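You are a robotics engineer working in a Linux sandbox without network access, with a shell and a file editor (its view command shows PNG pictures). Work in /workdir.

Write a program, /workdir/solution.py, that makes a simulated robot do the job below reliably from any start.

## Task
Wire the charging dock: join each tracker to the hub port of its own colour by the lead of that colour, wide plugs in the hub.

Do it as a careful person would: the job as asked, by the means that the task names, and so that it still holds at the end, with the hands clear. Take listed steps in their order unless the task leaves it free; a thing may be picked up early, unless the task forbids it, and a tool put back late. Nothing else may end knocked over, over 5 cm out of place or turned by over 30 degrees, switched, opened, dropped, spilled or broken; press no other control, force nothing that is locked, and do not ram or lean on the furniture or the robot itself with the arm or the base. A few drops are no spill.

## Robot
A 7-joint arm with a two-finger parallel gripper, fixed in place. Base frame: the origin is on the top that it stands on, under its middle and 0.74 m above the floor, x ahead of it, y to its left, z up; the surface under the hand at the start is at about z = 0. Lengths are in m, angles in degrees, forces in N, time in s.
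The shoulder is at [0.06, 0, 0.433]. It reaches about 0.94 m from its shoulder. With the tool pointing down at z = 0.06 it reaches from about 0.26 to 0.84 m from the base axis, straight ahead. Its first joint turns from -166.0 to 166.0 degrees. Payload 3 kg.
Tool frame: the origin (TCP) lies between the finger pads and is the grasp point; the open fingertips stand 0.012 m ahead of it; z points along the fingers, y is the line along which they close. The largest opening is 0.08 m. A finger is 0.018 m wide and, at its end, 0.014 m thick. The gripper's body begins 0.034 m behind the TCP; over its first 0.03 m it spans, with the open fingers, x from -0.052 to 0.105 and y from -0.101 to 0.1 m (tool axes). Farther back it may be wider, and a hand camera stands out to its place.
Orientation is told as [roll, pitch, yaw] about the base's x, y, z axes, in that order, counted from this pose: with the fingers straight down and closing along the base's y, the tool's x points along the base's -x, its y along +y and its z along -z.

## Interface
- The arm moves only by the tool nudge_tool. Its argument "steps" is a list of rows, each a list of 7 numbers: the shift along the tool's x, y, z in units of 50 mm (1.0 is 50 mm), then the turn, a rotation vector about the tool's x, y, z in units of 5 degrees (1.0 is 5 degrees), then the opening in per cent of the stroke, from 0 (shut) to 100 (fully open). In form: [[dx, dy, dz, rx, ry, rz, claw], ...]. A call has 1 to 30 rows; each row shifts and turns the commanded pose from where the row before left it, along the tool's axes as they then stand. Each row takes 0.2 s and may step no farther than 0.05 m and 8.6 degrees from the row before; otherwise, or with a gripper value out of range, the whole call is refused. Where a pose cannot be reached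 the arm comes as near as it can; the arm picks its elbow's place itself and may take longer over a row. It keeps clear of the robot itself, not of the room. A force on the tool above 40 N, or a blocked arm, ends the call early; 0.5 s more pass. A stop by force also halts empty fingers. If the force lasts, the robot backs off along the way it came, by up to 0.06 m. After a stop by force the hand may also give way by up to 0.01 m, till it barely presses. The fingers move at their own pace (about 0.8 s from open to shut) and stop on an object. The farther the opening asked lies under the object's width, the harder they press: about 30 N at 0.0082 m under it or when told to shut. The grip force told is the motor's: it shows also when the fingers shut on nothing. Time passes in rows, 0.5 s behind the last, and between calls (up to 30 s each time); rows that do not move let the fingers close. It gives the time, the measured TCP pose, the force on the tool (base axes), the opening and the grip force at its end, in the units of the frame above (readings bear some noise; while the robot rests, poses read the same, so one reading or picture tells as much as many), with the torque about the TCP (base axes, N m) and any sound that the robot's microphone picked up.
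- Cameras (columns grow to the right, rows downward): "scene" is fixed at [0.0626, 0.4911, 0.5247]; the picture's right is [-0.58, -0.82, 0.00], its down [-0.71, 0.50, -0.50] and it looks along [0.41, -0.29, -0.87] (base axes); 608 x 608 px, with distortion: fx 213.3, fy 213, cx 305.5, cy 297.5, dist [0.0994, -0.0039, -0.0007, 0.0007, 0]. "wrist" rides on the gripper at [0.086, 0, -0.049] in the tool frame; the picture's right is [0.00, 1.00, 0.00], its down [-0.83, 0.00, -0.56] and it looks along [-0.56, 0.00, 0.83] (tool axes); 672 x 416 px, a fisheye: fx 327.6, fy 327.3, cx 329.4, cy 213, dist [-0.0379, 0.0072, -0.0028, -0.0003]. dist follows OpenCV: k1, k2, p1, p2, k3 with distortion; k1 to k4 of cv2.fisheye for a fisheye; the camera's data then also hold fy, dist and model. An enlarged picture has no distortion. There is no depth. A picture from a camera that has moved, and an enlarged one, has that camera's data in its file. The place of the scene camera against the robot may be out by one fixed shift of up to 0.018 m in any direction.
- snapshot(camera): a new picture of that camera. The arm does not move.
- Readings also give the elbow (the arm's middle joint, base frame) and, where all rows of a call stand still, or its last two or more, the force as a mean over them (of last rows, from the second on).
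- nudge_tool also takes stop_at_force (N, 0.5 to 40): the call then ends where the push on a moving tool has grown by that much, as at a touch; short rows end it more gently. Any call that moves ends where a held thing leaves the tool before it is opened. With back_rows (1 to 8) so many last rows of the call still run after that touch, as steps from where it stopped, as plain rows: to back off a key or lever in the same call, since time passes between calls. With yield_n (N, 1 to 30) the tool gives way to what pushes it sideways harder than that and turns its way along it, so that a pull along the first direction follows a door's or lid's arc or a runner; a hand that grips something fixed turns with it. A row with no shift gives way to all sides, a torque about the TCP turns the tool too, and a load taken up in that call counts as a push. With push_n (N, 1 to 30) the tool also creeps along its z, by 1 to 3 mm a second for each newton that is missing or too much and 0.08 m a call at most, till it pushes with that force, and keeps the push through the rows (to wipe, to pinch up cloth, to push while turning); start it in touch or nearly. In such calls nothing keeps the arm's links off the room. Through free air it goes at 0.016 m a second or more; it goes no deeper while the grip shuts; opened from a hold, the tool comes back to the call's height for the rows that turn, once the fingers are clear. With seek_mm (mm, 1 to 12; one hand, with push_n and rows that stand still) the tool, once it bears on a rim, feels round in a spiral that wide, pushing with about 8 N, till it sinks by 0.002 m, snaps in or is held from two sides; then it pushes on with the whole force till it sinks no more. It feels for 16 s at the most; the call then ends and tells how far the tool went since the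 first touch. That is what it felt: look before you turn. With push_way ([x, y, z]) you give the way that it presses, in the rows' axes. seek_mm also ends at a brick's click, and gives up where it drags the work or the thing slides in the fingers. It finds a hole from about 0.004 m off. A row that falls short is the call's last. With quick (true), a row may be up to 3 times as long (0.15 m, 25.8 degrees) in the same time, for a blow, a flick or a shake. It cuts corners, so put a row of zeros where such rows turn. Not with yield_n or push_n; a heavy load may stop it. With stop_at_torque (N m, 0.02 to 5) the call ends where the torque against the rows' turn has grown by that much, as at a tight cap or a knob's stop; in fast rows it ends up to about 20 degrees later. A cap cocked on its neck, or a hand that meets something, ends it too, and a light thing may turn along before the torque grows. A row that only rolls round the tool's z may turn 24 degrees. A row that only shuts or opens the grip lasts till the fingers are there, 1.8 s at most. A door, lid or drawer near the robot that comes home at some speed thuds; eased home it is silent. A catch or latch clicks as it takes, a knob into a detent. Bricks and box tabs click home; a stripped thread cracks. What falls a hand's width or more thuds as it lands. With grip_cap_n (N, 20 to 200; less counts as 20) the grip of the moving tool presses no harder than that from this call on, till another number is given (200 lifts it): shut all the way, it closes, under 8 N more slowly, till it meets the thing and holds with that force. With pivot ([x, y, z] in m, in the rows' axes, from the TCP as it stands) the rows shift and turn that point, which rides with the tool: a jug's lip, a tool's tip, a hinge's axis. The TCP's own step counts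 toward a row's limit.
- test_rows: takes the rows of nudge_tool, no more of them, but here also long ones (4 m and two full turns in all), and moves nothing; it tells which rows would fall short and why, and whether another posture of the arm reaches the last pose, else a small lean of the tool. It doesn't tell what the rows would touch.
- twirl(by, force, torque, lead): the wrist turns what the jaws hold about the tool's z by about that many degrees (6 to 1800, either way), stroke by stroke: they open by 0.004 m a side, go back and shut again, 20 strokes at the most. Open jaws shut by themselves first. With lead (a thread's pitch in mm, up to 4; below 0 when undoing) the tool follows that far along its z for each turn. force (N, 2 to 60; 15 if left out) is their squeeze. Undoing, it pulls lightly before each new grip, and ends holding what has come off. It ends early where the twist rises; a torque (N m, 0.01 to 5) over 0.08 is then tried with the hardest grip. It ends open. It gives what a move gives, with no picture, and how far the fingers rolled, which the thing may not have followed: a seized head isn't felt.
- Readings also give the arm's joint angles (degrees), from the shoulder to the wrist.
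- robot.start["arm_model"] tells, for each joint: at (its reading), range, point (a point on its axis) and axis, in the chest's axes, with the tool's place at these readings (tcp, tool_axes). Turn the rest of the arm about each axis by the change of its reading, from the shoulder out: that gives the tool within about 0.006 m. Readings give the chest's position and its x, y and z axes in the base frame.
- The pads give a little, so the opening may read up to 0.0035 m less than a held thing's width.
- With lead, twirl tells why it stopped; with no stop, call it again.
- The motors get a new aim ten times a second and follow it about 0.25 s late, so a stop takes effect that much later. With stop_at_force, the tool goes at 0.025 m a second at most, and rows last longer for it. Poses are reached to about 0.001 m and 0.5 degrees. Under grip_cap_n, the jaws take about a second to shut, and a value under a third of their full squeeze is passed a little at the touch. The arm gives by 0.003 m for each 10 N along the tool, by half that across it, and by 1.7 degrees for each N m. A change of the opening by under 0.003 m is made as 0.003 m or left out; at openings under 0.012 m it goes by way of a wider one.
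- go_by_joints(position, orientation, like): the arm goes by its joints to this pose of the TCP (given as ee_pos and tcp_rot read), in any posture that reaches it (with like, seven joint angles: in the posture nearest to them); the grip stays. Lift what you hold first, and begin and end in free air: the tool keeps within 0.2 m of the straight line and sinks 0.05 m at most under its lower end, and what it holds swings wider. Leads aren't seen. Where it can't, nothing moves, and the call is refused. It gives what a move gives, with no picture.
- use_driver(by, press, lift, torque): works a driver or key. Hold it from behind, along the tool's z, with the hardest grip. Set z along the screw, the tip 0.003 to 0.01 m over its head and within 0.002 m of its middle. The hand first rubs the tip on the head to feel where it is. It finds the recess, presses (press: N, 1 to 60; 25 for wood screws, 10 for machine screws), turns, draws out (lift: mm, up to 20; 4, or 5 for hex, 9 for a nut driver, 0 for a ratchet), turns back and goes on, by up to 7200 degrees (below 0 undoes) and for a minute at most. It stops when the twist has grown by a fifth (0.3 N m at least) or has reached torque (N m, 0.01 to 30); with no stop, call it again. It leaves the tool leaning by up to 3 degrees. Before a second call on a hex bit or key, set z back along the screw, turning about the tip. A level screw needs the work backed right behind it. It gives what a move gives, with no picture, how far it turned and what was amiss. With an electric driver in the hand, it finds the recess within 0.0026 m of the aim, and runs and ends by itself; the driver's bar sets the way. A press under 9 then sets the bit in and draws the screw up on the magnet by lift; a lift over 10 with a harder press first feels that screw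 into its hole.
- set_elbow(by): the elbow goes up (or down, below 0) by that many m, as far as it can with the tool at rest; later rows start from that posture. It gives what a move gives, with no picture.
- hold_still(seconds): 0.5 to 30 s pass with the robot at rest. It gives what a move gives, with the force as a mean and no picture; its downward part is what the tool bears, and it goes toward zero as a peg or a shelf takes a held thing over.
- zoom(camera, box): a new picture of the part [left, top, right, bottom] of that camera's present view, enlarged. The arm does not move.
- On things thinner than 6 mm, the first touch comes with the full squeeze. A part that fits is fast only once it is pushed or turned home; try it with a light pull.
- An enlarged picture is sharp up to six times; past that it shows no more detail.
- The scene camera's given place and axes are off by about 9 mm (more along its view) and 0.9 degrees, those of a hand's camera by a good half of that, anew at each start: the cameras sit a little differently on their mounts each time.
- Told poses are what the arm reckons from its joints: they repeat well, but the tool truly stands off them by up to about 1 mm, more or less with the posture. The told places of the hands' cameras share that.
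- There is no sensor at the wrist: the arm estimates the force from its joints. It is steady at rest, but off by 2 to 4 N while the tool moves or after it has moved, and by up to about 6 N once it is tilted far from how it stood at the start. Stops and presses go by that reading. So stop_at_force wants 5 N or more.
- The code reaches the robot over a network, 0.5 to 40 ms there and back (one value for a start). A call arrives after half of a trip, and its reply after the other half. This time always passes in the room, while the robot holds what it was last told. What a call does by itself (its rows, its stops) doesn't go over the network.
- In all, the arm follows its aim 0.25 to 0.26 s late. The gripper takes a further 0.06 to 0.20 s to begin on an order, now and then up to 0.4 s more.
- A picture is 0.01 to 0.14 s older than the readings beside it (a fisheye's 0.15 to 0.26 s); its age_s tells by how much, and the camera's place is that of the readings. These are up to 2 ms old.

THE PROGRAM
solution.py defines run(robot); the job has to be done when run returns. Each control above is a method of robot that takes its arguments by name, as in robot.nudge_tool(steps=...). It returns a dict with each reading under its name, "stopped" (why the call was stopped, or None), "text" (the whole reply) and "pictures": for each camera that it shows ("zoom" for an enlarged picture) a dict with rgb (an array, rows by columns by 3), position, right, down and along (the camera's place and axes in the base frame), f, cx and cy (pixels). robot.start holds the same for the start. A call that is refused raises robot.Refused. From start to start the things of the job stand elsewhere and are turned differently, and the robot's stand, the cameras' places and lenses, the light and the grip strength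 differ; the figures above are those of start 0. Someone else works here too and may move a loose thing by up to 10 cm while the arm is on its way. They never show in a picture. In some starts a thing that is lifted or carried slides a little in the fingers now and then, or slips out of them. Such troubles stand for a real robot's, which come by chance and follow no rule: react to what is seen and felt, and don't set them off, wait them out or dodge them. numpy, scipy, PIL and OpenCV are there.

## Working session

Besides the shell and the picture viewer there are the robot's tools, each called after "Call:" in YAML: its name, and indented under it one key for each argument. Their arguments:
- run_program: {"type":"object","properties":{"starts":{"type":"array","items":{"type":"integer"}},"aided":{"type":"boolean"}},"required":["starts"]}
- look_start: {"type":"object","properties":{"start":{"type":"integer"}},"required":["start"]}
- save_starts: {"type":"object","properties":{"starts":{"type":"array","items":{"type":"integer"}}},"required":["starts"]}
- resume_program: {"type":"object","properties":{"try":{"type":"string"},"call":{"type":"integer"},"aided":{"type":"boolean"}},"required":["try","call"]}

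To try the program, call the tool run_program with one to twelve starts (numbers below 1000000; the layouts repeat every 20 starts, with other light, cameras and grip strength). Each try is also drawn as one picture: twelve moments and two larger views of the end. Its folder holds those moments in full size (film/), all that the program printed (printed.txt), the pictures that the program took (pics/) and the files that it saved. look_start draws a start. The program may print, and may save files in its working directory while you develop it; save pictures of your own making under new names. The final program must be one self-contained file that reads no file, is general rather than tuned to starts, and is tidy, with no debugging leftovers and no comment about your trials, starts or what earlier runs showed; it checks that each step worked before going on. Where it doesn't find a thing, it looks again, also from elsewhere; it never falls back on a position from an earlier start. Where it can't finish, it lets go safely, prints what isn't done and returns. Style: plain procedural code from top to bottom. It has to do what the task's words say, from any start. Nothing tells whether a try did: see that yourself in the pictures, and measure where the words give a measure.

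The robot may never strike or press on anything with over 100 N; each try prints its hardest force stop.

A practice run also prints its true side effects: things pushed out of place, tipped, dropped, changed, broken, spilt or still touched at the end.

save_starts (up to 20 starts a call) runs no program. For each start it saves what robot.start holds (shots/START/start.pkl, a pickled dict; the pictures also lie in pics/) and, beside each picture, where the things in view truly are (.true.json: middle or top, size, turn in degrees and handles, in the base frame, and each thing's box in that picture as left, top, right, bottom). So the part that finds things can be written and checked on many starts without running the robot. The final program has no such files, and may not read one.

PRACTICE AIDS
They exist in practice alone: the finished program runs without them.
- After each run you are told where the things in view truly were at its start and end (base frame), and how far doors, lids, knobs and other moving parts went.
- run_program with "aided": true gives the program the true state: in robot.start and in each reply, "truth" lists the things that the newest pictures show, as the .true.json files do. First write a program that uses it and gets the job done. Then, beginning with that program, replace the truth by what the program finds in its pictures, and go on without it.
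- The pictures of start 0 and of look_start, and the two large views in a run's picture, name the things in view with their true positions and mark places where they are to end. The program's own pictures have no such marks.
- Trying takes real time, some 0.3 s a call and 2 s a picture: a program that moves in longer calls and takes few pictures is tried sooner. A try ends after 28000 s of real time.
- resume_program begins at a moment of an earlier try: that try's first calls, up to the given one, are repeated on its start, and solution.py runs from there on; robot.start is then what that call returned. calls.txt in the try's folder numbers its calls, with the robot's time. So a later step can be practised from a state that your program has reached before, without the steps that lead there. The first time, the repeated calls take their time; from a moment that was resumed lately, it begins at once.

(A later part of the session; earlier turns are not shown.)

```bash
cd /workdir; cat src/c_dock.py
```

```text
# ---------------------------------------------------------------- the dock

def colour_patches(view):
    """Compact coloured patches, as if they lay level with the hub's top: (colour, middle, area)."""
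    patches = []
    for colour, mask in hue_masks(balanced(view["rgb"])).items():
        for outline in cv2.findContours(mask.astype(np.uint8), cv2.RETR_EXTERNAL, cv2.CHAIN_APPROX_SIMPLE)[0]:
            if cv2.contourArea(outline) < 12:
                continue
            flat = (on_level(view, outline[:, 0], HUB_TOP)[:, :2] * 1000).astype(np.float32)
            middle, sides, _ = cv2.minAreaRect(flat)
            area = cv2.contourArea(flat)
            if 13 < min(sides) and max(sides) < 52 and area > 0.6 * sides[0] * sides[1]:
                patches.append((colour, np.r_[np.array(middle) / 1000, HUB_TOP], area / 1e6))
    return patches


def find_hub(view):
    """The row of five labels on the hub's top: its middle, its direction and the colours along it."""
    patches = colour_patches(view)
    labels = [p for p in patches if 0.00022 < p[2] < 0.0008]
    best = None
    for row in itertools.product(*[[p for p in labels if p[0] == colour] for colour in HUES]):
        points = np.array([p[1] for p in row])
        if np.ptp(points, axis=0).max() > 5 * HUB_PITCH:
            continue
        along = np.linalg.svd(points - points.mean(0))[2][0]
        slots = np.round((points @ along - (points @ along).min()) / HUB_PITCH).astype(int)
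        if len(set(slots)) < 4 or slots.max() > 4:
            continue
        first = (points - np.outer(slots * HUB_PITCH, along)).mean(0)
        misfit = np.abs(points - first - np.outer(slots * HUB_PITCH, along)).max()
        free = [s for s in range(slots.max() - 4, 5) if s not in slots]
        shades = [sample(view["rgb"], project(view, first + along * s * HUB_PITCH)).min() for s in free]
        slots = np.r_[slots, free[int(np.argmax(shades))]]
        if misfit < 0.006 and (best is None or misfit < best[0]):
            best = (misfit, first + along * slots.mean() * HUB_PITCH, along, [COLOURS[i] for i in np.argsort(slots)])
    if best is None:
        return None
    _, middle, along, order = best
    # The trackers' discs stand behind the line of the labels, which tells the front from the back.
    out = np.cross(UP, along)
    behind = [(p[1] - middle) @ out for p in patches if p[2] > 0.0007 and abs((p[1] - middle) @ out) < 0.035]
    if not behind:
        return None
    if np.median(behind) > 0:
        along, order = -along, order[::-1]
    return {"middle": middle, "yaw": np.arctan2(along[1], along[0]), "order": order}


def dock_points(pose, local):
    """Points of the dock's frame in the base frame; pose is the hub's front foot and the dock's yaw."""
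    return np.asarray(local) @ spin(UP * pose[3]).T + pose[:3]


def rim_corners(x, kind):
    w, h = np.array(RIMS[kind]) / 2
    return [[x - w, 0, PORT_Z - h], [x + w, 0, PORT_Z - h], [x + w, 0, PORT_Z + h], [x - w, 0, PORT_Z + h]]


def hub_outlines():
    """The rectangles printed on the hub, as (corners, is a thin line, lies on the top)."""
    outlines = []
    for x in np.arange(-2, 3) * HUB_PITCH:
        a, b = x - LABEL_WIDTH / 2, x + LABEL_WIDTH / 2
        (y0, y1), (z0, z1) = TOP_LABEL_Y, FRONT_LABEL_Z
        outlines.append(([[a, y0, HUB_TOP], [b, y0, HUB_TOP], [b, y1, HUB_TOP], [a, y1, HUB_TOP]], False, True))
        outlines.append(([[a, 0, z0], [b, 0, z0], [b, 0, z1], [a, 0, z1]], False, False))
        outlines.append((rim_corners(x, "wide"), True, False))
    return outlines


def outline_marks(view, pose, outlines, reach):
    """Where the rectangles' sides show, within reach pixels: (points on the dock, pixels, normals)."""
    corners = np.array([o[0] for o in outlines])
    sides = np.roll(corners, -1, 1) - corners
    local = (corners[:, :, None] + sides[:, :, None] * np.array([[0.25], [0.5], [0.75]])).reshape(-1, 3)
    thin, on_top = (np.repeat([o[i] for o in outlines], 12) for i in (1, 2))
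    pixels = project(view, dock_points(pose, local))
    along = unit(project(view, dock_points(pose, local + np.repeat(sides.reshape(-1, 3), 3, 0) * 0.01)) - pixels)
    outward = pixels - project(view, dock_points(pose, np.repeat(corners.mean(1), 12, 0)))
    normals = along[:, ::-1] * [1, -1]
    half = (outward * normals).sum(1)
    normals *= np.sign(half)[:, None]
    steps = np.arange(-reach - 1, reach + 1.1, 0.25)
    probes = pixels[:, None, None] + normals[:, None, None] * steps[:, None, None] \
        + along[:, None, None] * np.arange(-2, 3)[:, None]
    shade = sample(cv2.GaussianBlur(view["rgb"].max(2).astype(np.float32), (0, 0), 0.8), probes).mean(2)
    score = np.where(thin[:, None], 4 * shade[:, 4:-4] - 2 * (shade[:, 8:] + shade[:, :-8]), shade[:, :-8] - shade[:, 8:])
    steps, peak = steps[4:-4], score.argmax(1)
    weights = np.maximum(score - 0.6 * score.max(1)[:, None], 0) * (np.abs(steps - steps[peak][:, None]) < 2)
    found = pixels + normals * ((weights * steps).sum(1) / (weights.sum(1) + 1e-9))[:, None]
    facing = unit(view["centre"] - dock_points(pose, local)) @ heading(pose[3] + np.pi / 2)
    good = (score.max(1) > 8) & (peak > 0) & (peak < len(steps) - 1) & in_picture(view, pixels, 8) \
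        & (on_top | (facing > 0.4)) & (np.abs(half) > 2)
    return local[good], found[good], normals[good]


def fit_mount(views, marks, mount, pose):
    """The camera's mount and the dock's pose that agree best with the marks of all views."""
    def misfit(x):
        parts = [((project(mounted(view, x[:7]), dock_points(x[7:], local)) - found) * normals).sum(1)
                 for view, (local, found, normals) in zip(views, marks)]
        return np.concatenate(parts + [x[:7] / 0.01])
    fit = least_squares(misfit, np.r_[mount, pose], loss="soft_l1", f_scale=0.5, x_scale=0.001, max_nfev=25)
    return fit.x[:7], fit.x[7:], np.median(np.abs(fit.fun))


def rim_offset(view, pose, x, kind):
    """How well a port's rim shows near its place on the face, and how far it stands off that place."""
    grid = np.stack(np.meshgrid(np.arange(-60, 61), np.arange(-45, 46)), -1) * 0.0002
    local = np.stack([x + grid[..., 0], 0 * grid[..., 0], PORT_Z + grid[..., 1]], -1)
    pixels = project(view, dock_points(pose, local))
    if not in_picture(view, pixels).all():
        return 0.0, np.zeros(3)
    face = sample(view["rgb"].min(2).astype(np.float32), pixels)
    w, h = np.array(RIMS[kind]) / 2
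    edge = np.maximum(np.abs(grid[..., 0]) - w, np.abs(grid[..., 1]) - h)[15:-15, 15:-15]
    score = cv2.matchTemplate(face - cv2.GaussianBlur(face, (0, 0), 8),
                              np.exp(-(edge / 0.0005) ** 2).astype(np.float32), cv2.TM_CCOEFF_NORMED)
    row, column = ndimage.center_of_mass(np.maximum(score - 0.8 * score.max(), 0) + 1e-9)
    return float(score.max()), np.array([column - 15, 0, row - 15]) * 0.0002


def disc_colours(view, pose, x):
    """How much the disc of the tracker at x looks like each colour, by its front part, which the plate never hides."""
    front = np.array([[x + a, b, HUB_TOP] for a in np.linspace(-0.006, 0.006, 9) for b in np.linspace(-0.016, -0.012, 5)])
    shade = sample(balanced(view["rgb"]), project(view, dock_points(pose, front))).mean(0)
    hue, strength, _ = cv2.cvtColor(shade[None, None], cv2.COLOR_RGB2HSV)[0, 0]
    return [min(strength, 0.4) * (2 * np.cos(np.radians(hue - own)) - 1) for own in HUES.values()] + [0.2 - min(strength, 0.4)]


def search_hub(arm, afresh):
    """The hub as the first pictures show it, else, or when asked afresh, from places round the robot."""
    for camera in () if afresh else ("wrist", "scene"):
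        hub = find_hub(make_view(arm["robot"].start["pictures"][camera]))
        if hub:
            return hub
    bearing = np.arctan2(arm["pos"][1], arm["pos"][0])
    for turn in (0, 0.4, -0.4, 0.8, -0.8, 1.2, -1.2):
        camera_to(arm, heading(bearing + turn) * 0.45 + UP * 0.35, heading(bearing + turn - 2.6), 34)
        hub = find_hub(look(arm)) or find_hub(look(arm, 416))
        if hub:
            return hub
    return None


def measure_dock(arm, hub):
    """Calibrate the hand's camera on the hub, take up the dock's frame and give each port's x. None where that fails."""
    yaw, order, middle = hub["yaw"], hub["order"], hub["middle"]
    views, marks = [], []
    for turn, slant, aside in ((-0.7, 30, 0), (0, -15, 0), (0.7, 35, 0), (0, 45, -0.06), (0, 45, 0.06)):
        way = heading(yaw - np.pi / 2 + turn)
        back = UP * np.cos(np.radians(slant)) - way * np.sin(np.radians(slant))
        camera_to(arm, middle + heading(yaw) * aside + 0.19 * back, way, max(14, slant + 16))
        view = look(arm, 400 if aside else 340, (330, 150))
        seen = find_hub(view)
        if seen and seen["order"] == order:
            middle = seen["middle"]
            local = np.array([[x * HUB_PITCH, np.mean(TOP_LABEL_Y), HUB_TOP] for x in (-2, 0, 2)])
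            pose = np.r_[middle - dock_points(np.r_[0, 0, 0, seen["yaw"]], local[1]), seen["yaw"]]
            views.append(view)
            marks.append((np.repeat(local, 2, 0), np.repeat(project(view, dock_points(pose, local)), 2, 0),
                          np.tile(np.eye(2), (3, 1))))
    if len(views) < 4:
        return None
    outlines = hub_outlines()
    mount, pose, error = fit_mount(views, marks, np.zeros(7), pose)
    for reach, chosen in ((10, outlines[::3]), (7, outlines[::3]), (5, outlines[::3]), (3, outlines), (2, outlines)):
        marks = [outline_marks(mounted(view, mount), pose, chosen, reach) for view in views]
        mount, pose, error = fit_mount(views, marks, mount, pose)
    print("calibration", np.round(mount * 1000, 2), np.round(pose * 1000, 2), round(error, 2), [len(m[0]) for m in marks])  #dbg
    way = heading(pose[3] - np.pi / 2)
    for x in (0.2, -0.2):
        camera_to(arm, dock_points(pose, [x, 0.12, 0.185]), way, 58)
        views.append(look(arm, 360, (330, 150)))
    places = [side * (FIRST_TRACKER + k * TRACKER_PITCH) for side in (-1, 1) for k in range(3)]
    scores = [rim_offset(mounted(views[-2 if x > 0 else -1], mount), pose, x, "narrow")[0] for x in places]
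    print("rims", np.round(scores, 2))  #dbg
    places = [places[i] for i in np.argsort(scores)[-5:]]
    outlines += [(rim_corners(x, "narrow"), True, False) for x in places]
    for reach in (4, 3, 2):
        marks = [outline_marks(mounted(view, mount), pose, outlines, reach) for view in views]
        mount, pose, error = fit_mount(views, marks, mount, pose)
    print("calibration", np.round(mount * 1000, 2), np.round(pose * 1000, 2), round(error, 2), [len(m[0]) for m in marks])  #dbg
    if error > 0.8 or sorted(scores)[-5] < 0.4:
        return None
    likeness = np.array([disc_colours(mounted(views[-2 if x > 0 else -1], mount), pose, x) for x in places])
    trackers, colours = linear_sum_assignment(-likeness)
    print("discs", places, likeness.round(2).tolist())  #dbg
    if likeness[trackers, colours].min() < -0.1:
        return None
    ports = {(colour, "wide"): (k - 2) * HUB_PITCH for k, colour in enumerate(order)}
    ports.update({(COLOURS[colour], "narrow"): places[tracker] for tracker, colour in zip(trackers, colours)})
    arm["mount"] = mount
    work_from(arm, pose[:3], spin(UP * pose[3]))
    return ports
```

```bash
cd /workdir; cat src/d_plugs.py
```

```text
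# ---------------------------------------------------------------- seeing plugs

def plug_frames(poses):
    """For poses (x, y, z, yaw, pitch) of a plug's body: its axes toward the tip, to the side and up, as rows."""
    cy, sy, cp, sp = np.cos(poses[..., 3]), np.sin(poses[..., 3]), np.cos(poses[..., 4]), np.sin(poses[..., 4])
    return np.stack([np.stack(row, -1) for row in ((cp * cy, cp * sy, sp), (-sy, cy, 0 * cy), (-sp * cy, -sp * sy, cp))], -2)


@functools.lru_cache(maxsize=None)
def plug_outline(width, thickness, pinch=0.0):
    """Points on the outline of a plug's body and collar, for each side that it is seen from, and their normals.

    Pinch is how much of the body's rear half the pads hide on either side."""
    half, top = width / 2, thickness / 2 - 0.0008
    points = np.zeros((3, 3, 32, 3))
    for ahead, aside in itertools.product((-1, 0, 1), repeat=2):
        marks = []
        for side in (-1, 1):
            level = -top if side == aside else top
            marks += [(a, side * (half - pinch * (a < 0.002)), level) for a in np.linspace(-0.011, 0.011, 7)]
            marks += [(a, side * (0.0034 + (a - SHOULDER) / 9), 0) for a in (-0.016, -0.018, -0.020)]
            marks += [(SHOULDER, side * (half - b), -top if ahead < 0 else top) for b in (0.0014, 0.0018, 0.0022)]
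            marks += [(-SHOULDER, side * b * half, 0.0005 if ahead > 0 else top) for b in (0.15, 0.4, 0.6)]
        points[ahead + 1, aside + 1] = marks
    normals = [normal for side in (-1, 1) for normal in [(0, side, 0)] * 10 + [(-1, 0, 0)] * 3 + [(1, 0, 0)] * 3]
    return points, np.array(normals, float)


def plug_scores(view, evidence, outline, poses, gap, either_way=False):
    """How well the picture shows a plug at each pose, up to 1, by probes that gap inside and outside its outline."""
    frames = plug_frames(poses)
    toward = np.einsum("nij,nj->ni", frames, unit(view["centre"] - poses[:, :3]))
    facing = (toward[:, :2] > 0.1).astype(int) - (toward[:, :2] < -0.1) + 1
    points, normals = outline[0][facing[:, 0], facing[:, 1]], outline[1]
    probes = np.concatenate([points - normals * gap, points + normals * gap], 1)
    inner, outer = np.split(sample(evidence, project(view, probes @ frames + poses[:, None, :3])), 2, 1)
    contrast = np.abs(inner - outer) if either_way else inner - outer
    return np.tanh(1.5 * np.maximum(contrast, -0.2)).mean(1) / np.tanh(1.5)


def softened(view, evidence, point, blur):
    """The part of the evidence round a point, blurred by that length, with the view that belongs to it."""
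    scale = view["focal"] / ((point - view["centre"]) @ view["axes"][:, 2])
    shrink = max(1.0, blur * scale / 2)
    half = int(0.04 * scale / shrink)
    corner = project(view, point) - half * shrink
    part = cv2.warpAffine(evidence, np.c_[np.eye(2) * shrink, corner], (2 * half, 2 * half),
                          flags=cv2.INTER_LINEAR | cv2.WARP_INVERSE_MAP, borderMode=cv2.BORDER_REPLICATE)
    part_view = dict(view, focal=view["focal"] / shrink, cx=(view["cx"] - corner[0]) / shrink, cy=(view["cy"] - corner[1]) / shrink)
    return part_view, cv2.GaussianBlur(part, (0, 0), max(0.3, blur * scale / shrink))


def fit_plug(view, evidence, outline, pose, spread, gaps, stiffness=0.0, either_way=False):
    """The best pose near the given one, by random search in a shrinking cloud: (score, pose)."""
    random = np.random.default_rng(0)
    first, free = pose, np.asarray(spread, float)
    spread = np.diag(free ** 2)
    for gap in gaps:
        soft = softened(view, evidence, pose[:3], 0.5 * gap)
        for _ in range(2):
            poses = random.multivariate_normal(pose, spread, 50 * np.count_nonzero(free), method="eigh")
            scores = plug_scores(*soft, outline, poses, gap, either_way)
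            best = poses[np.argsort(stiffness * (((poses - first) / (free + 1e-9)) ** 2).sum(1) - scores)[:len(poses) // 10]]
            pose, spread = best.mean(0), 0.3 * spread + np.cov(best.T)
    return float(plug_scores(view, evidence, outline, pose[None], 0.0008, either_way)[0]), pose


def lead_evidence(view, distance):
    """For each colour a picture that is 0 on the bench and about 1 on a lead of that colour at that distance."""
    scale = view["focal"] / distance
    image = cv2.GaussianBlur(balanced(view["rgb"]), (0, 0), 0.7)
    hue, strength, value = cv2.split(cv2.cvtColor(image, cv2.COLOR_RGB2HSV))
    strength = np.maximum(strength * np.clip(value / 40, 0, 1) - 0.08, 0)
    near = np.ones((int(0.0015 * scale) | 1,) * 2, np.uint8)
    coloured = strength / np.maximum(cv2.dilate(strength, near), 0.25)
    evidence = {name: coloured * (np.abs((hue - own + 180) % 360 - 180) < 25) for name, own in HUES.items()}
    light = np.log(image.min(2) + 8)
    size = max(8, int(len(light) / scale / 0.002))
    small, taken = (cv2.resize(a, (size, size), interpolation=cv2.INTER_AREA) for a in (light, coloured))
    bench = np.maximum(cv2.morphologyEx(small + 9 * (taken > 0.1).astype(np.float32), cv2.MORPH_OPEN, np.ones((13, 13), np.uint8)),
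                       cv2.medianBlur((small * 40).astype(np.uint8), 21) / np.float32(40))
    above = np.maximum(light - cv2.resize(bench, light.shape[::-1]) - 0.03, 0) * (strength < 0.1)
    evidence["white"] = above / np.maximum(cv2.dilate(above, near), 0.13)
    evidence["light"] = light / 0.2
    return evidence


def white_cords(light, coloured, scale):
    """A picture that is about 1 on thin bright lines with darker, colourless bench on both sides."""
    shrink = min(1.0, 1 / (0.0006 * scale))
    small, taken = (cv2.resize(a, None, fx=shrink, fy=shrink, interpolation=cv2.INTER_AREA) for a in (light, coloured))
    taken = 5 * np.minimum(taken * 4, 1)
    y, x = np.mgrid[-14:15, -14:15] / (scale * shrink)
    ridge = np.zeros_like(small)
    for angle in np.arange(10) * np.pi / 10:
        along, across = x * np.cos(angle) + y * np.sin(angle), y * np.cos(angle) - x * np.sin(angle)
        strips = [np.exp(-(along / 0.003) ** 2 - ((across - offset) / 0.0006) ** 2) for offset in (0, -0.0034, 0.0034)]
        middle, left, right = (cv2.filter2D(small + sign * taken, -1, strip / strip.sum()) for strip, sign in zip(strips, (-1, 1, 1)))
        ridge = np.maximum(ridge, middle - np.maximum(left, right))
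    return np.minimum(cv2.resize(ridge, light.shape[::-1]) / 0.675, 1)


def hide(view, image, corners):
    """Blank the part of a picture that a convex body with these corners covers."""
    pixels = np.clip(project(view, np.asarray(corners)), -8000, 8000).astype(np.int32)
    cv2.fillConvexPoly(image, cv2.convexHull(pixels), 0)


def box_corners(xs, ys, zs):
    return np.array(list(itertools.product(xs, ys, zs)), float)


def bench_evidence(view):
    """The evidence of a picture from above. Its layer clear is 0 where the dock or the hand hides the bench.

    Under cords it has a layer for each colour that leaves out the bench's pale patches, and with them the white plugs."""
    evidence = lead_evidence(view, view["centre"][2])
    clear = np.ones_like(evidence["light"])
    hide(view, clear, box_corners((-0.30, 0.30), (-0.2, 0.0005), (0, HUB_TOP)))
    hide(view, clear, box_corners((-0.05, 0.011), (-0.11, 0.11), (-0.03, 0.013)) @ view["tool_axes"].T + view["tool"])
    cords = {name: evidence[name] * clear for name in HUES}
    cords["white"] = clear * white_cords(evidence["light"], np.max([evidence[name] for name in HUES], 0), view["focal"] / view["centre"][2])
    return dict(evidence, clear=clear, cords=cords)


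def find_plugs(view, evidence, colour, seats):
    """The loose plugs that the evidence of one colour shows; seats are the places of this colour's seated plugs."""
    loose = evidence[colour] * evidence["clear"]
    for x in seats:
        hide(view, loose, box_corners((x - 0.009, x + 0.009), (0, 0.032), (0.030, 0.038)))
    scale = view["focal"] / view["centre"][2]
    solid = (cv2.GaussianBlur(loose, (0, 0), 0.0006 * scale) > 0.5).astype(np.uint8)
    depth = cv2.distanceTransform(solid, cv2.DIST_L2, 3) / scale
    turns, shifts = (g.ravel() for g in np.meshgrid(np.radians(np.arange(0, 360, 10)), np.arange(-3, 4) * 0.003))
    thinner = 0.0004 + 1.2 / scale if colour == "white" else -0.0004
    found = []
    for _ in range(10 if colour == "white" else 4):
        row, column = np.unravel_index(depth.argmax(), depth.shape)
        if depth[row, column] < 0.0034:
            break
        cv2.circle(depth, (int(column), int(row)), int(0.016 * scale), 0, -1)
        point = on_level(view, [column, row], 0.007)
        poses = np.c_[point[:2] + shifts[:, None] * np.c_[np.cos(turns), np.sin(turns)], 0 * turns + LYING_Z, turns, 0 * turns]
        soft = softened(view, loose, point, 0.001)
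        fits = {}
        for shape, (width, thickness) in BODY.items():
            outline = plug_outline(round(width - thinner, 4), thickness)
            scores = plug_scores(*soft, outline, poses, 0.002)
            fits[shape] = (0.0, None)
            if scores.max() > 0.4:
                fits[shape] = fit_plug(view, loose, outline, poses[scores.argmax()], [0.0015, 0.0015, 0, 0.08, 0], (0.0012, 0.0006))
        shape = max(fits, key=lambda name: fits[name][0])
        if fits[shape][0] > 0.4:
            found.append({"colour": colour, "score": fits[shape][0], "pose": fits[shape][1], "on edge": shape == "on edge",
                          "wideness": fits["wide"][0] - fits["narrow"][0]})
    return found


def hanging(places):
    """The places, each at the height at which a cord from a seated plug would pass it."""
    return np.concatenate([places[..., :2], np.interp(places[..., 1:2], (0.045, 0.09, 0.16), (PORT_Z, 0.025, 0.005))], -1)


def lying(places):
    return np.concatenate([places[..., :2], np.full_like(places[..., :1], 0.004)], -1)


def cord_layer(view, evidence, colour, without):
    """The evidence of one colour's cord, blanked along these places."""
    layer = evidence["cords"][colour].copy()
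    for place in without:
        hide(view, layer, place + box_corners((-0.0035, 0.0035), (-0.0035, 0.0035), (0,)))
    return layer


def follow_cord(view, evidence, colour, pose, level, length, without=()):
    """Trace the cord of a plug at this pose, up to a long gap: its places, its directions, and where it is seen."""
    soft = cv2.GaussianBlur(cord_layer(view, evidence, colour, without), (0, 0), 0.001 * view["focal"] / view["centre"][2])
    rear = pose[:3] + COLLAR_END * heading(pose[3])
    start = on_level(view, project(view, rear), level(rear)[2])
    bends = np.linspace(-0.24, 0.24, 7)
    paths, scores = np.array([[[start[0], start[1], pose[3] + np.pi, 1.0]]]), np.zeros(1)
    for _ in range(int(length / CORD_STEP)):
        angles = (paths[:, -1, 2:3] + bends).ravel()
        places = np.repeat(paths[:, -1, :2], len(bends), 0) + CORD_STEP * np.c_[np.cos(angles), np.sin(angles)]
        pixels = project(view, level(places))
        in_view = in_picture(view, pixels) & (sample(evidence["clear"], pixels) > 0.5)
        seen = sample(soft, pixels) * in_view
        totals = (scores[:, None] - 3 * bends ** 2).ravel() + np.where(in_view, np.minimum(seen, 0.8), 0.4 * (places[:, 1] > 0.01))
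        order = np.argsort(-totals)
        unlike = np.unique(np.round(np.c_[places / 0.0015, angles / 0.08])[order], axis=0, return_index=True)[1]
        kept = order[np.sort(unlike)[:400]]
        paths, scores = np.concatenate([paths[kept // len(bends)], np.c_[places, angles, seen][kept, None]], 1), totals[kept]
    shown = np.flatnonzero(paths[0, :, 3] > 0.45)
    path = paths[0, :shown[np.argmax(np.diff(shown, append=np.inf) > 10)] + 1]
    return level(path[:, :2]), path[:, 2], path[:, 3] > 0.45
```

```bash
cd /workdir; cat src/e_bench.py src/f_grip.py
```

```text
# ---------------------------------------------------------------- keeping track of the bench

def missing(bench, colour):
    return [kind for kind in TIP if (colour, kind) not in bench["seated"]]


def seats(bench, colour):
    return [bench["ports"][colour, kind] for kind in TIP if (colour, kind) in bench["seated"]]


def port_of(plug):
    return plug["colour"], plug["kind"]


def mate_of(port):
    return port[0], "wide" if port[1] == "narrow" else "narrow"


def lost_ports(bench):
    return [port for port in bench["ports"] if port not in bench["seated"] and port not in map(port_of, bench["plugs"])]


@functools.lru_cache(maxsize=None)
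def map_points():
    columns, rows = np.meshgrid(np.arange(MAP_SHAPE[1]), np.arange(MAP_SHAPE[0]))
    return np.stack([MAP_CORNER[0] + columns * MAP_CELL, MAP_CORNER[1] + rows * MAP_CELL, 0 * rows + 0.003], -1)


def plainly_seen(view, evidence, point, margin):
    """Whether a place on the bench lies in the picture with that much room round it, and not behind the hand."""
    pixels = project(view, point + margin * box_corners((-1, 1), (0, 1), (0,)))
    ahead = project(view, point + margin * WAY)
    return in_picture(view, np.vstack([pixels, ahead])).all() and sample(evidence["clear"], pixels).min() > 0.5


def update_plugs(bench, view, evidence, colour):
    """Merge what a picture shows of a colour's loose plugs with what was known of them."""
    kinds = missing(bench, colour)
    fresh = [plug for plug in find_plugs(view, evidence, colour, seats(bench, colour))
             if plainly_seen(view, evidence, plug["pose"][:3], 0.012) and abs(plug["pose"][0]) < 0.40 and plug["pose"][1] < 0.29]
    older = [plug for plug in bench["plugs"] if plug["colour"] == colour and not plainly_seen(view, evidence, plug["pose"][:3], 0.02)]
    for plug in older:
        plug["score"] = min(plug["score"], 0.7)
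    kept = []
    for plug in sorted(fresh + older, key=lambda p: -p["score"]):
        if len(kept) < len(kinds) and all(np.linalg.norm(plug["pose"][:2] - other["pose"][:2]) > 0.011 for other in kept):
            kept.append(plug)
    kept.sort(key=lambda p: -p["wideness"])
    if len(kept) == 1 and kept[0]["wideness"] < 0:
        kinds = kinds[-1:]
    for plug, kind in zip(kept, kinds):
        plug["kind"] = kind
    bench["plugs"] = [plug for plug in bench["plugs"] if plug["colour"] != colour] + kept


def look_down(arm, bench, x, y, height, size):
    """Take a picture from straight above a place and enter the leads and plugs in it: (view, evidence)."""
    camera_to(arm, np.array([x, y, height]), WAY, np.clip(np.degrees(np.arctan2(y + 0.01, height)), 22, 32))
    view = look(arm, size, (330, 170))
    evidence = bench_evidence(view)
    pixels = project(view, map_points())
    seen = in_picture(view, pixels) & (sample(evidence["clear"], pixels) > 0.9)
    for colour in COLOURS:
        bench["map"][colour][seen] = sample(evidence["cords"][colour], pixels[seen]) > 0.55
        if missing(bench, colour):
            update_plugs(bench, view, evidence, colour)
    return view, evidence


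def along_the_dock(arm, bench, count):
    """Places spread along the row of ports, the nearer end first."""
    places = np.linspace(min(bench["ports"].values()) + 0.03, max(bench["ports"].values()), count)
    return places if arm["pos"][0] < places.mean() else places[::-1]


def survey(arm, bench, closely=False):
    """Look over the whole bench in front of the dock."""
    bench["plugs"] = []
    if not closely:
        for x in along_the_dock(arm, bench, 3):
            look_down(arm, bench, x, 0.14, 0.27, 330)
    else:
        for y in (0.06, 0.17):
            for x in along_the_dock(arm, bench, 4):
                look_down(arm, bench, 1.15 * x, y, 0.21, 320)
    print("survey", [(p["colour"][0] + p["kind"][0], round(p["score"], 2), *(p["pose"][:2] * 1000).round().astype(int).tolist(), round((np.degrees(p["pose"][3]) + 270) % 360 - 180)) for p in bench["plugs"]])  #dbg


def inspect(arm, bench, plug):
    """Look at a plug from right above: (plug, view, evidence), or None where it isn't there any more."""
    for _ in range(3):
        place = plug["pose"][:3]
        x, y, _ = place - 0.025 * heading(plug["pose"][3])
        view, evidence = look_down(arm, bench, x, np.clip(y, 0.075, 0.19), 0.21, 330)
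        near = [other for other in bench["plugs"]
                if other["colour"] == plug["colour"] and plainly_seen(view, evidence, other["pose"][:3], 0.012)]
        if not near:
            return None
        plug = min(near, key=lambda other: np.linalg.norm(other["pose"][:3] - place) + 0.03 * (other["kind"] != plug["kind"]))
        if np.linalg.norm(plug["pose"][:3] - place) < 0.025:
            break
    return plug, view, evidence


def guess_plug(arm, bench, port):
    """Follow the cord of a plug that doesn't show from its other end, and take the plug to lie where the cord is lost to view.

    Gives (plug, view, evidence), or None where the other end isn't known either."""
    ends = [plug["pose"] for plug in bench["plugs"] if port_of(plug) == mate_of(port)]
    if mate_of(port) in bench["seated"]:
        ends = [home_pose(bench, mate_of(port))]
    if not ends:
        return None
    end = ends[0]
    middle = np.mean(np.r_[map_points()[bench["map"][port[0]] > 0, 0], end[0]])
    view, evidence = look_down(arm, bench, np.clip(middle, end[0] - 0.1, end[0] + 0.1), 0.12, 0.27, 400)
    places, directions, _ = follow_cord(view, evidence, port[0], end, lying, CORD_LENGTH)
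    pose = np.r_[places[-1, :2] - COLLAR_END * heading(directions[-1])[:2], LYING_Z, directions[-1], 0]
    return {"colour": port[0], "kind": port[1], "pose": pose, "score": 0.0, "on edge": False, "wideness": 0.0}, view, evidence


def home_pose(bench, port):
    return np.array([bench["ports"][port], SEATED_Y, PORT_Z, WAY_YAW, 0])


def judge_seat(view, evidence, bench, port):
    """Enter whether a picture from above shows this plug in its port, and whether it stands proud or askew. Gives its pose."""
    home, fits = home_pose(bench, port), []
    for turn in (0, -0.2, 0.2):
        score, pose = fit_plug(view, evidence[port[0]], plug_outline(*BODY[port[1]]), home + (-SEATED_Y * turn, 0, 0, turn, 0),
                               [0.0007, 0.003, 0, 0.04, 0], (0.0012, 0.0006))
        fits.append((score - abs(turn) / 2, pose))
    score, pose = max(fits, key=lambda fit: fit[0])
    askew = pose[3] - WAY_YAW
    print("seat", *port, round(score, 2), ((pose - home) * 1000).round(1))  #dbg
    bench["seated"].discard(port)
    bench["proud"].discard(port)
    if score > 0.45 and abs(pose[0] + pose[1] * askew - home[0]) < 0.003 and pose[1] < TIP[port[1]] + 0.001:
        bench["seated"].add(port)
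        bench["plugs"] = [plug for plug in bench["plugs"] if port_of(plug) != port]
        if pose[1] > bench["limits"][port] or abs(askew) > 0.12 + 0.06 * bench["reseated"][port]:
            bench["proud"].add(port)
    return pose


def look_at_seat(arm, bench, port):
    return judge_seat(*look_down(arm, bench, bench["ports"][port], 0.06, 0.21, 380), bench, port)


def confirm_seat(arm, bench, port, snapped):
    """Look at a plug that was just pushed in, and note how far out it may show from now on. One that snapped is trusted more."""
    bench["seated"].add(port)
    bench["limits"][port] = SEATED_Y + (0.003 if snapped else 0.0016 if bench["reseated"][port] else 0)
    pose = look_at_seat(arm, bench, port)
    if port not in bench["proud"]:
        bench["limits"][port] = np.clip(pose[1], SEATED_Y - 0.0008, SEATED_Y + 0.0005) + 0.0025


def check_seats(arm, bench):
    """Look at every plug that should be seated, and once more from right above at those that don't seem to be."""
    ports, places = sorted(bench["seated"]), along_the_dock(arm, bench, 3)
    for x in places:
        near = [port for port in ports if places[np.abs(places - bench["ports"][port]).argmin()] == x]
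        if near:
            view, evidence = look_down(arm, bench, x, 0.035, 0.22, 380)
            for port in near:
                judge_seat(view, evidence, bench, port)
    for port in ports:
        if port not in bench["seated"] - bench["proud"]:
            look_at_seat(arm, bench, port)
    arm["popped"] = False


# ---------------------------------------------------------------- choosing the next plug

def covering(bench, colour, place):
    """How much the lead of that colour, once plugged in, would be in the way of taking a plug at this place."""
    a, b = bench["ports"][colour, "wide"], bench["ports"][colour, "narrow"]
    share = np.linspace(0, 1, 60)
    bow = np.c_[a + (b - a) * np.interp(share, (0, 0.14, 0.4, 0.6, 0.86, 1), (0, 0.02, 0.35, 0.65, 0.98, 1)),
                np.interp(share, (0, 0.4, 0.5, 0.6, 1), (0, 0.14, 0.155, 0.14, 0))]
    x, y = place[:2]
    beneath = np.exp(-(min(abs(x - a), abs(x - b)) / 0.035) ** 2) * np.interp(y, (0.05, 0.09), (1.5, 0))
    return np.exp(-(np.linalg.norm(bow - (x, y), axis=1).min() / 0.02) ** 2) + beneath


def first_end_price(bench, plug):
    """The trouble of beginning a lead with this plug: its mate should not come to lie under the port, nor far across it."""
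    price = 3 * plug["on edge"]
    for mate in bench["plugs"]:
        if port_of(mate) == mate_of(port_of(plug)):
            port, side = bench["ports"][port_of(plug)], np.sign(mate["pose"][0] - plug["pose"][0])
            gap, span = side * (mate["pose"][0] - port), side * (bench["ports"][port_of(mate)] - port)
            price += 2 * np.exp(-(gap / 0.045) ** 2) + (gap < 0) * (1.5 * (span > 0) - 6 * gap) + np.interp(gap, (-0.16, -0.11), (5, 0))
    near = np.linalg.norm(map_points()[::2, ::2] - plug["pose"][:3], axis=-1) < 0.018
    return price + sum(layer[::2, ::2][near].sum() for name, layer in bench["map"].items() if name != plug["colour"]) / 40


def next_plug(bench):
    """Lead by lead from the hub outward, since finished leads crowd the bench before the hub. A plug that gives trouble waits."""
    left = [plug for plug in bench["plugs"] if bench["tries"][port_of(plug)] < MOST_TRIES]

    def rank(plug):
        middle = np.mean([other["pose"][0] for other in left if other["colour"] == plug["colour"]])
        return (bench["tries"][port_of(plug)] // 5 + (plug["score"] < 0.5), -len(seats(bench, plug["colour"])),
                abs(middle), first_end_price(bench, plug))

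    return min(left, key=rank, default=None)


# ---------------------------------------------------------------- choosing a grip

def hand_points(tip, axes, opening):
    """With the fingertips' middle at tip: the lowest corners of the hand, its camera and its fingers, with a little to spare."""
    body = [(x * side, y, z) for x, z in ((0.007, -0.033), (0.021, -0.033), (0.0255, -0.047), (0.03, -0.06))
            for side in (-1, 1) for y in np.linspace(-0.104, 0.104, 27)]
    camera = [(x, y, z) for x, z in ((0.07, -0.056), (0.099, -0.038), (0.108, -0.055)) for y in (-0.024, 0, 0.024)]
    fingers = [(x, side * (opening / 2 + y), z) for x in (-0.01, 0, 0.01) for side in (-1, 1)
               for y, z in ((0, FINGERTIP), (0.007, FINGERTIP), (0.0155, FINGERTIP), (0.021, -0.012))]
    return np.array(body + camera + fingers) @ axes.T + tcp_of(tip, axes)


def hand_clear(arm, bench, tip, axes, opening):
    """Whether the fingertips can come straight down to this place past the dock, the seated plugs and the robot's plate."""
    points = hand_points(tip, axes, opening)
    x, y, z = points.T
    hit = (np.abs(x) < 0.305) & (((y < 0.001) & (z < HUB_TOP + 0.001)) | ((y < 0.007) & (z < 0.008)))
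    for port in bench["seated"]:
        half = np.where(y < SEATED_Y - SHOULDER, BODY[port[1]][0] / 2, 0.004)
        hit |= (np.abs(x - bench["ports"][port]) < half + 0.0005) & (y < 0.038) & (z < PORT_Z + 0.006)
    return not (hit | (points @ arm["frame"].T + arm["origin"] < PLATE_CORNER).all(1)).any()


def beyond_the_dock(tip, axes):
    """How far the hand reaches out low past the ends of the dock, where other things stand."""
    x, _, z = hand_points(tip, axes, 0.02).T
    return max(0.0, np.abs(x[z < 0.12]).max(initial=0) - 0.38)


def clutter_round(view, evidence, bench, plug, far_end, cord):
    """What lies and hangs round a plug and its cord: places on the bench with their weights, and places in the air.

    Far_end holds the places of its own lead's other end, where that is plugged in."""
    colour, frame = plug["colour"], plug_frames(plug["pose"])
    places = np.stack(np.meshgrid(plug["pose"][0] + np.arange(-80, 81) * 0.002, np.arange(135) * 0.002), -1)
    half = BODY[plug["kind"]][0] / 2 + 0.002
    weights, in_air = np.zeros(places.shape[:2]), np.zeros(places.shape[:2], bool)
    for name in COLOURS:
        layer = cord_layer(view, evidence, name, cord if name == colour else ())
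        if name in (colour, "white"):
            hide(view, layer, box_corners((SHOULDER - 0.002 if name == colour else 0.011, 0.025), (-half, half), (-0.004, 0.004)) @ frame + plug["pose"][:3])
        if name == colour:
            hide(view, layer, box_corners((-0.026, SHOULDER), (-0.0055, 0.0055), (-0.002, 0.002)) @ frame + plug["pose"][:3])
        low, high = (in_picture(view, pixels) & (sample(layer, pixels) > 0.55) for pixels in (project(view, level(places)) for level in (lying, hanging)))
        tied = len(seats(bench, name))
        if tied:
            in_air |= high & (places[..., 1] < 0.11)
            low &= (places[..., 1] > 0.075) | (tied == 1 and name != colour)
        weights = np.maximum(weights, low * (TIED if tied else LOOSE))
    for other in bench["plugs"]:
        if port_of(other) != port_of(plug):
            along, across = np.moveaxis((places - other["pose"][:2]) @ plug_frames(other["pose"])[:2, :2].T, -1, 0)
            weights[(np.abs(along - 0.003) < 0.019) & (np.abs(across) < BODY[other["kind"]][0] / 2)] = THICK
    known = [np.c_[np.full(40, bench["ports"][port]), np.linspace(0.005, 0.05, 40)] for port in bench["seated"]]
    return places[weights > 0], weights[weights > 0], np.vstack([places[in_air]] + known + 4 * [far_end[:, :2]])


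def grip_options(plug, cord, directions, seen):
    """Ways to take a plug: by its body or collar for the port, or anywhere on it or its cord to move it on the bench.

    With a run-in the fingers land that much nearer the tip and sweep back, pushing leads off the plug."""
    middle, yaw = plug["pose"][:3], plug["pose"][3]
    width = BODY["on edge" if plug["on edge"] else plug["kind"]][0]
    holds = [("body", toe - 0.009 * np.cos(np.radians(tilt)), tilt, turn, run_in, price)
             for tilt, toe, price in ((14, 0.008, 0), (7, 0.008, 0.1), (14, 0.003, 0.3), (25, 0.009, 0.05), (35, 0.009, 0.3))
             for turn in range(-30, 31, 10) for run_in in (0, 0.011, 0.021, 0.031)]
    holds += [("collar", COLLAR_HOLD - abs(turn) / 8000, 7, turn, run_in, 0.5 + abs(turn) / 40)
              for turn in (-8, 0, 8) for run_in in (-0.002, 0.012, 0.024, 0.036, 0.048)]
    if plug["on edge"]:
        holds = []
    holds += [("any", place, tilt, turn + reverse, 0, 3 + reverse / 180 + abs(place) * 15 + tilt / 100)
              for place in (-0.024, -0.012, 0, 0.01, 0.02) for tilt in (7, 30) for turn in range(-45, 46, 15) for reverse in (0, 180)]
    options = []
    for hold, place, tilt, turn, run_in, price in holds if plug["score"] else ():
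        askew = np.radians(abs((turn + 90) % 180 - 90))
        foremost = place + run_in + 0.009 + width / 2 * np.sin(askew)
        opening = (width if foremost > SHOULDER - 0.002 else 0.006) / np.cos(askew) + 0.022 * np.tan(askew) + 0.0065
        options.append({"hold": hold, "place": place, "tilt": tilt, "yaw": yaw + np.radians(turn), "opening": opening,
                        "tip": middle + heading(yaw) * place, "run-in": heading(yaw) * run_in, "cord": 0.0,
                        "price": price + 4 * askew ** 2 + (0.2 + 8 * run_in if run_in > 0 else 0)})
    for index, tilt, turn in itertools.product(range(4, len(cord) - 2), (7, 20), (0, -0.4, 0.4)):
        if seen[index - 1:index + 2].all():
            options.append({"hold": "cord", "tilt": tilt, "yaw": directions[index] + np.pi + turn, "opening": 0.0125 + 0.015 * abs(turn),
                            "tip": cord[index], "run-in": np.zeros(3), "cord": index * CORD_STEP,
                            "price": 3.3 + 0.06 * index + abs(turn) + tilt / 100})
    return options


def finger_zones(places, grips, margin):
    """For each grip and place, where the fingers land: whether it is between them, under one, or swept by the run-in."""
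    yaws, openings = (np.array([[grip[key]] for grip in grips]) for key in ("yaw", "opening"))
    tips, run_ins = (np.array([grip[key] for grip in grips]) for key in ("tip", "run-in"))
    dx, dy = np.moveaxis(places - (tips + run_ins)[:, None, :2], -1, 0)
    ahead = dx * np.cos(yaws) + dy * np.sin(yaws)
    out = np.abs(dy * np.cos(yaws) - dx * np.sin(yaws)) - openings / 2
    level_with = (ahead > -0.012) & (ahead < 0.009 + margin)
    swept = (out < 0.0155) & (ahead <= -0.012) & (ahead > -0.012 - np.linalg.norm(run_ins, axis=1, keepdims=True))
    return level_with & (out < margin), level_with & (out >= margin) & (out < 0.0155), swept


def by_price(grips, low, weights, in_air):
    """The grips in the order of their price, to which is added what their fingers would catch, tread on or sweep."""
    between, under, swept = finger_zones(low, grips, 0.001)
    prices = (between + under * np.where(weights == THICK, 1, 0.06 / weights) + 0.05 * swept) @ weights
    between, under, swept = finger_zones(in_air, grips, 0.003)
    prices += (TIED * between + 0.06 * under + 0.02 * swept).sum(1)
    return sorted((dict(grip, price=grip["price"] + price) for grip, price in zip(grips, prices)), key=lambda grip: grip["price"])


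def carry_axes(grip):
    """The tool's axes with the held plug level and pointing into the ports. The pads set a body square, but not a collar."""
    return tool_axes(WAY, grip["tilt"], grip["roll"] if grip["hold"] == "collar" else 0)


def seated_tip(bench, plug, grip):
    """Where the fingertips are with the plug home in its port."""
    return np.array([bench["ports"][port_of(plug)], SEATED_Y - grip["place"], PORT_Z - plug["pose"][2] + grip["tip"][2]])


def fitted_in(arm, bench, plug, option):
    """The option as a grip, with the least roll that lifts the hand's near end over the dock. None where there is no room."""
    side = -np.sign(np.cos(option["yaw"]))
    thin = option["hold"] in ("cord", "collar") or option["opening"] < 0.014 or option["place"] < SHOULDER
    for roll in (0, 3) if thin else (0, 4, 8, 11):
        height = 0.009 * np.sin(np.radians(option["tilt"])) + (option["opening"] / 2 + 0.014) * np.sin(np.radians(roll))
        if roll and height > (0.003 if thin else 0.0075):
            break
        grip = dict(option, tip=above(option["tip"], height), roll=side * roll,
                    axes=tool_axes(heading(option["yaw"]), option["tilt"], side * roll))
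        if all(hand_clear(arm, bench, grip["tip"] + share * grip["run-in"], grip["axes"], grip["opening"]) for share in (0, 1)):
            grip["price"] += 0.03 * roll + 15 * beyond_the_dock(grip["tip"], grip["axes"]) + 60 * max(grip["tip"][1] - 0.235, 0)
            if grip["hold"] in ("any", "cord"):
                return grip
            held = BODY[plug["kind"]][0] if grip["hold"] == "body" else 0.005
            seat = seated_tip(bench, plug, grip)
            grip["price"] += 0.3 * (not hand_clear(arm, bench, seat, tool_axes(WAY, grip["tilt"] - 5), held))
            return grip if hand_clear(arm, bench, seat, carry_axes(grip), held) else None
    return None


def slack(bench, colour, place, used):
    """How much cord is to spare between a seated plug of that colour, if any, and a place that much cord from the other plug."""
    return min((CORD_LENGTH - 0.07 - used - np.hypot(place[0] - x, place[1] - 0.067) for x in seats(bench, colour)), default=1.0)


def way_out(arm, bench, plug, grip, clutter):
    """The shifts that draw a gripped plug out from under whatever lies or hangs over it ahead of the fingers.

    The fingers rise first, so as to pass over the cords behind them."""
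    along, across = ((clutter - plug["pose"][:2]) @ plug_frames(plug["pose"])[:2, :2].T).T
    over = along[(np.abs(across) < 0.011) & (along > (grip["tip"] - plug["pose"][:3]) @ heading(plug["pose"][3])) & (along < 0.025)]
    if grip["hold"] == "cord":
        lift, back = 0.04 * UP, 0.06 * unit(lying(grip["tip"]) - plug["pose"][:3])
    elif len(over) > 2:
        lift, back = 0.012 * UP, -heading(plug["pose"][3]) * min(0.03 - over.min(), 0.06)
    else:
        return []
    for shift in (back, 0.7 * back - 0.015 * WAY, 0.5 * back, -0.025 * WAY):
        if slack(bench, plug["colour"], grip["tip"] + shift, grip["cord"]) > 0 \
                and all(hand_clear(arm, bench, grip["tip"] + lift + share * shift, grip["axes"], 0.016) for share in (0.5, 1)):
            return [lift, lift + shift]
    return []


def plan_grip(arm, bench, plug, view, evidence):
    """The cheapest grip that the hand has room for and the arm can reach. Holds that missed cost more, and chance brings in others."""
    port, far_end = port_of(plug), np.zeros((0, 3))
    if mate_of(port) in bench["seated"]:
        places, _, seen = follow_cord(view, evidence, plug["colour"], home_pose(bench, mate_of(port)), hanging, 0.09)
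        far_end = places[seen]
    cord = follow_cord(view, evidence, plug["colour"], plug["pose"], lying, 0.17, far_end)
    low, weights, in_air = clutter_round(view, evidence, bench, plug, far_end, cord[0])
    yaw = plug["pose"][3]  #dbg
    grips = [grip for grip in (fitted_in(arm, bench, plug, option) for option in grip_options(plug, *cord)) if grip]
    for grip, chance in zip(grips, np.random.default_rng(bench["tries"][port]).random(len(grips))):
        grip["price"] += 0.3 * max(bench["tries"][port] - 2, 0) * chance
        grip["price"] += sum(1 + (old["tilt"] == grip["tilt"]) for old in bench["missed"][port] if old and old["hold"] == grip["hold"])
    refused = []
    for grip in by_price(grips, low, weights, in_air) if grips else ():
        if any(angle_between(grip["axes"], axes) < 4 for axes in refused):
            continue
        pos = tcp_of(grip["tip"], grip["axes"])
        poses = [(above(pos), grip["axes"]), (pos, grip["axes"]), (above(pos), grip["axes"])]
        if grip["hold"] in ("body", "collar"):
            home = tcp_of(seated_tip(bench, plug, grip), carry_axes(grip))
            poses += [(above(home - 0.04 * WAY), carry_axes(grip)), (home, carry_axes(grip))]
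        if in_reach(arm, *poses):
            grip["way out"] = way_out(arm, bench, plug, grip, np.vstack([low, in_air]))
            print("grip", grip["hold"], "at %d tilt %d turn %d roll %d open %d" % (-grip["cord"] * 1000 or grip["place"] * 1000, grip["tilt"], (np.degrees(grip["yaw"] - yaw) + 180) % 360 - 180, grip["roll"], grip["opening"] * 1000), "run-in %d" % (grip["run-in"] @ heading(yaw) * 1000), "out", (grip["way out"][-1][:2] * 1000).round() if grip["way out"] else "[0. 0.]", "price %.2f" % grip["price"], "refused", len(refused))  #dbg
            return grip
        refused.append(grip["axes"])
    return None
```

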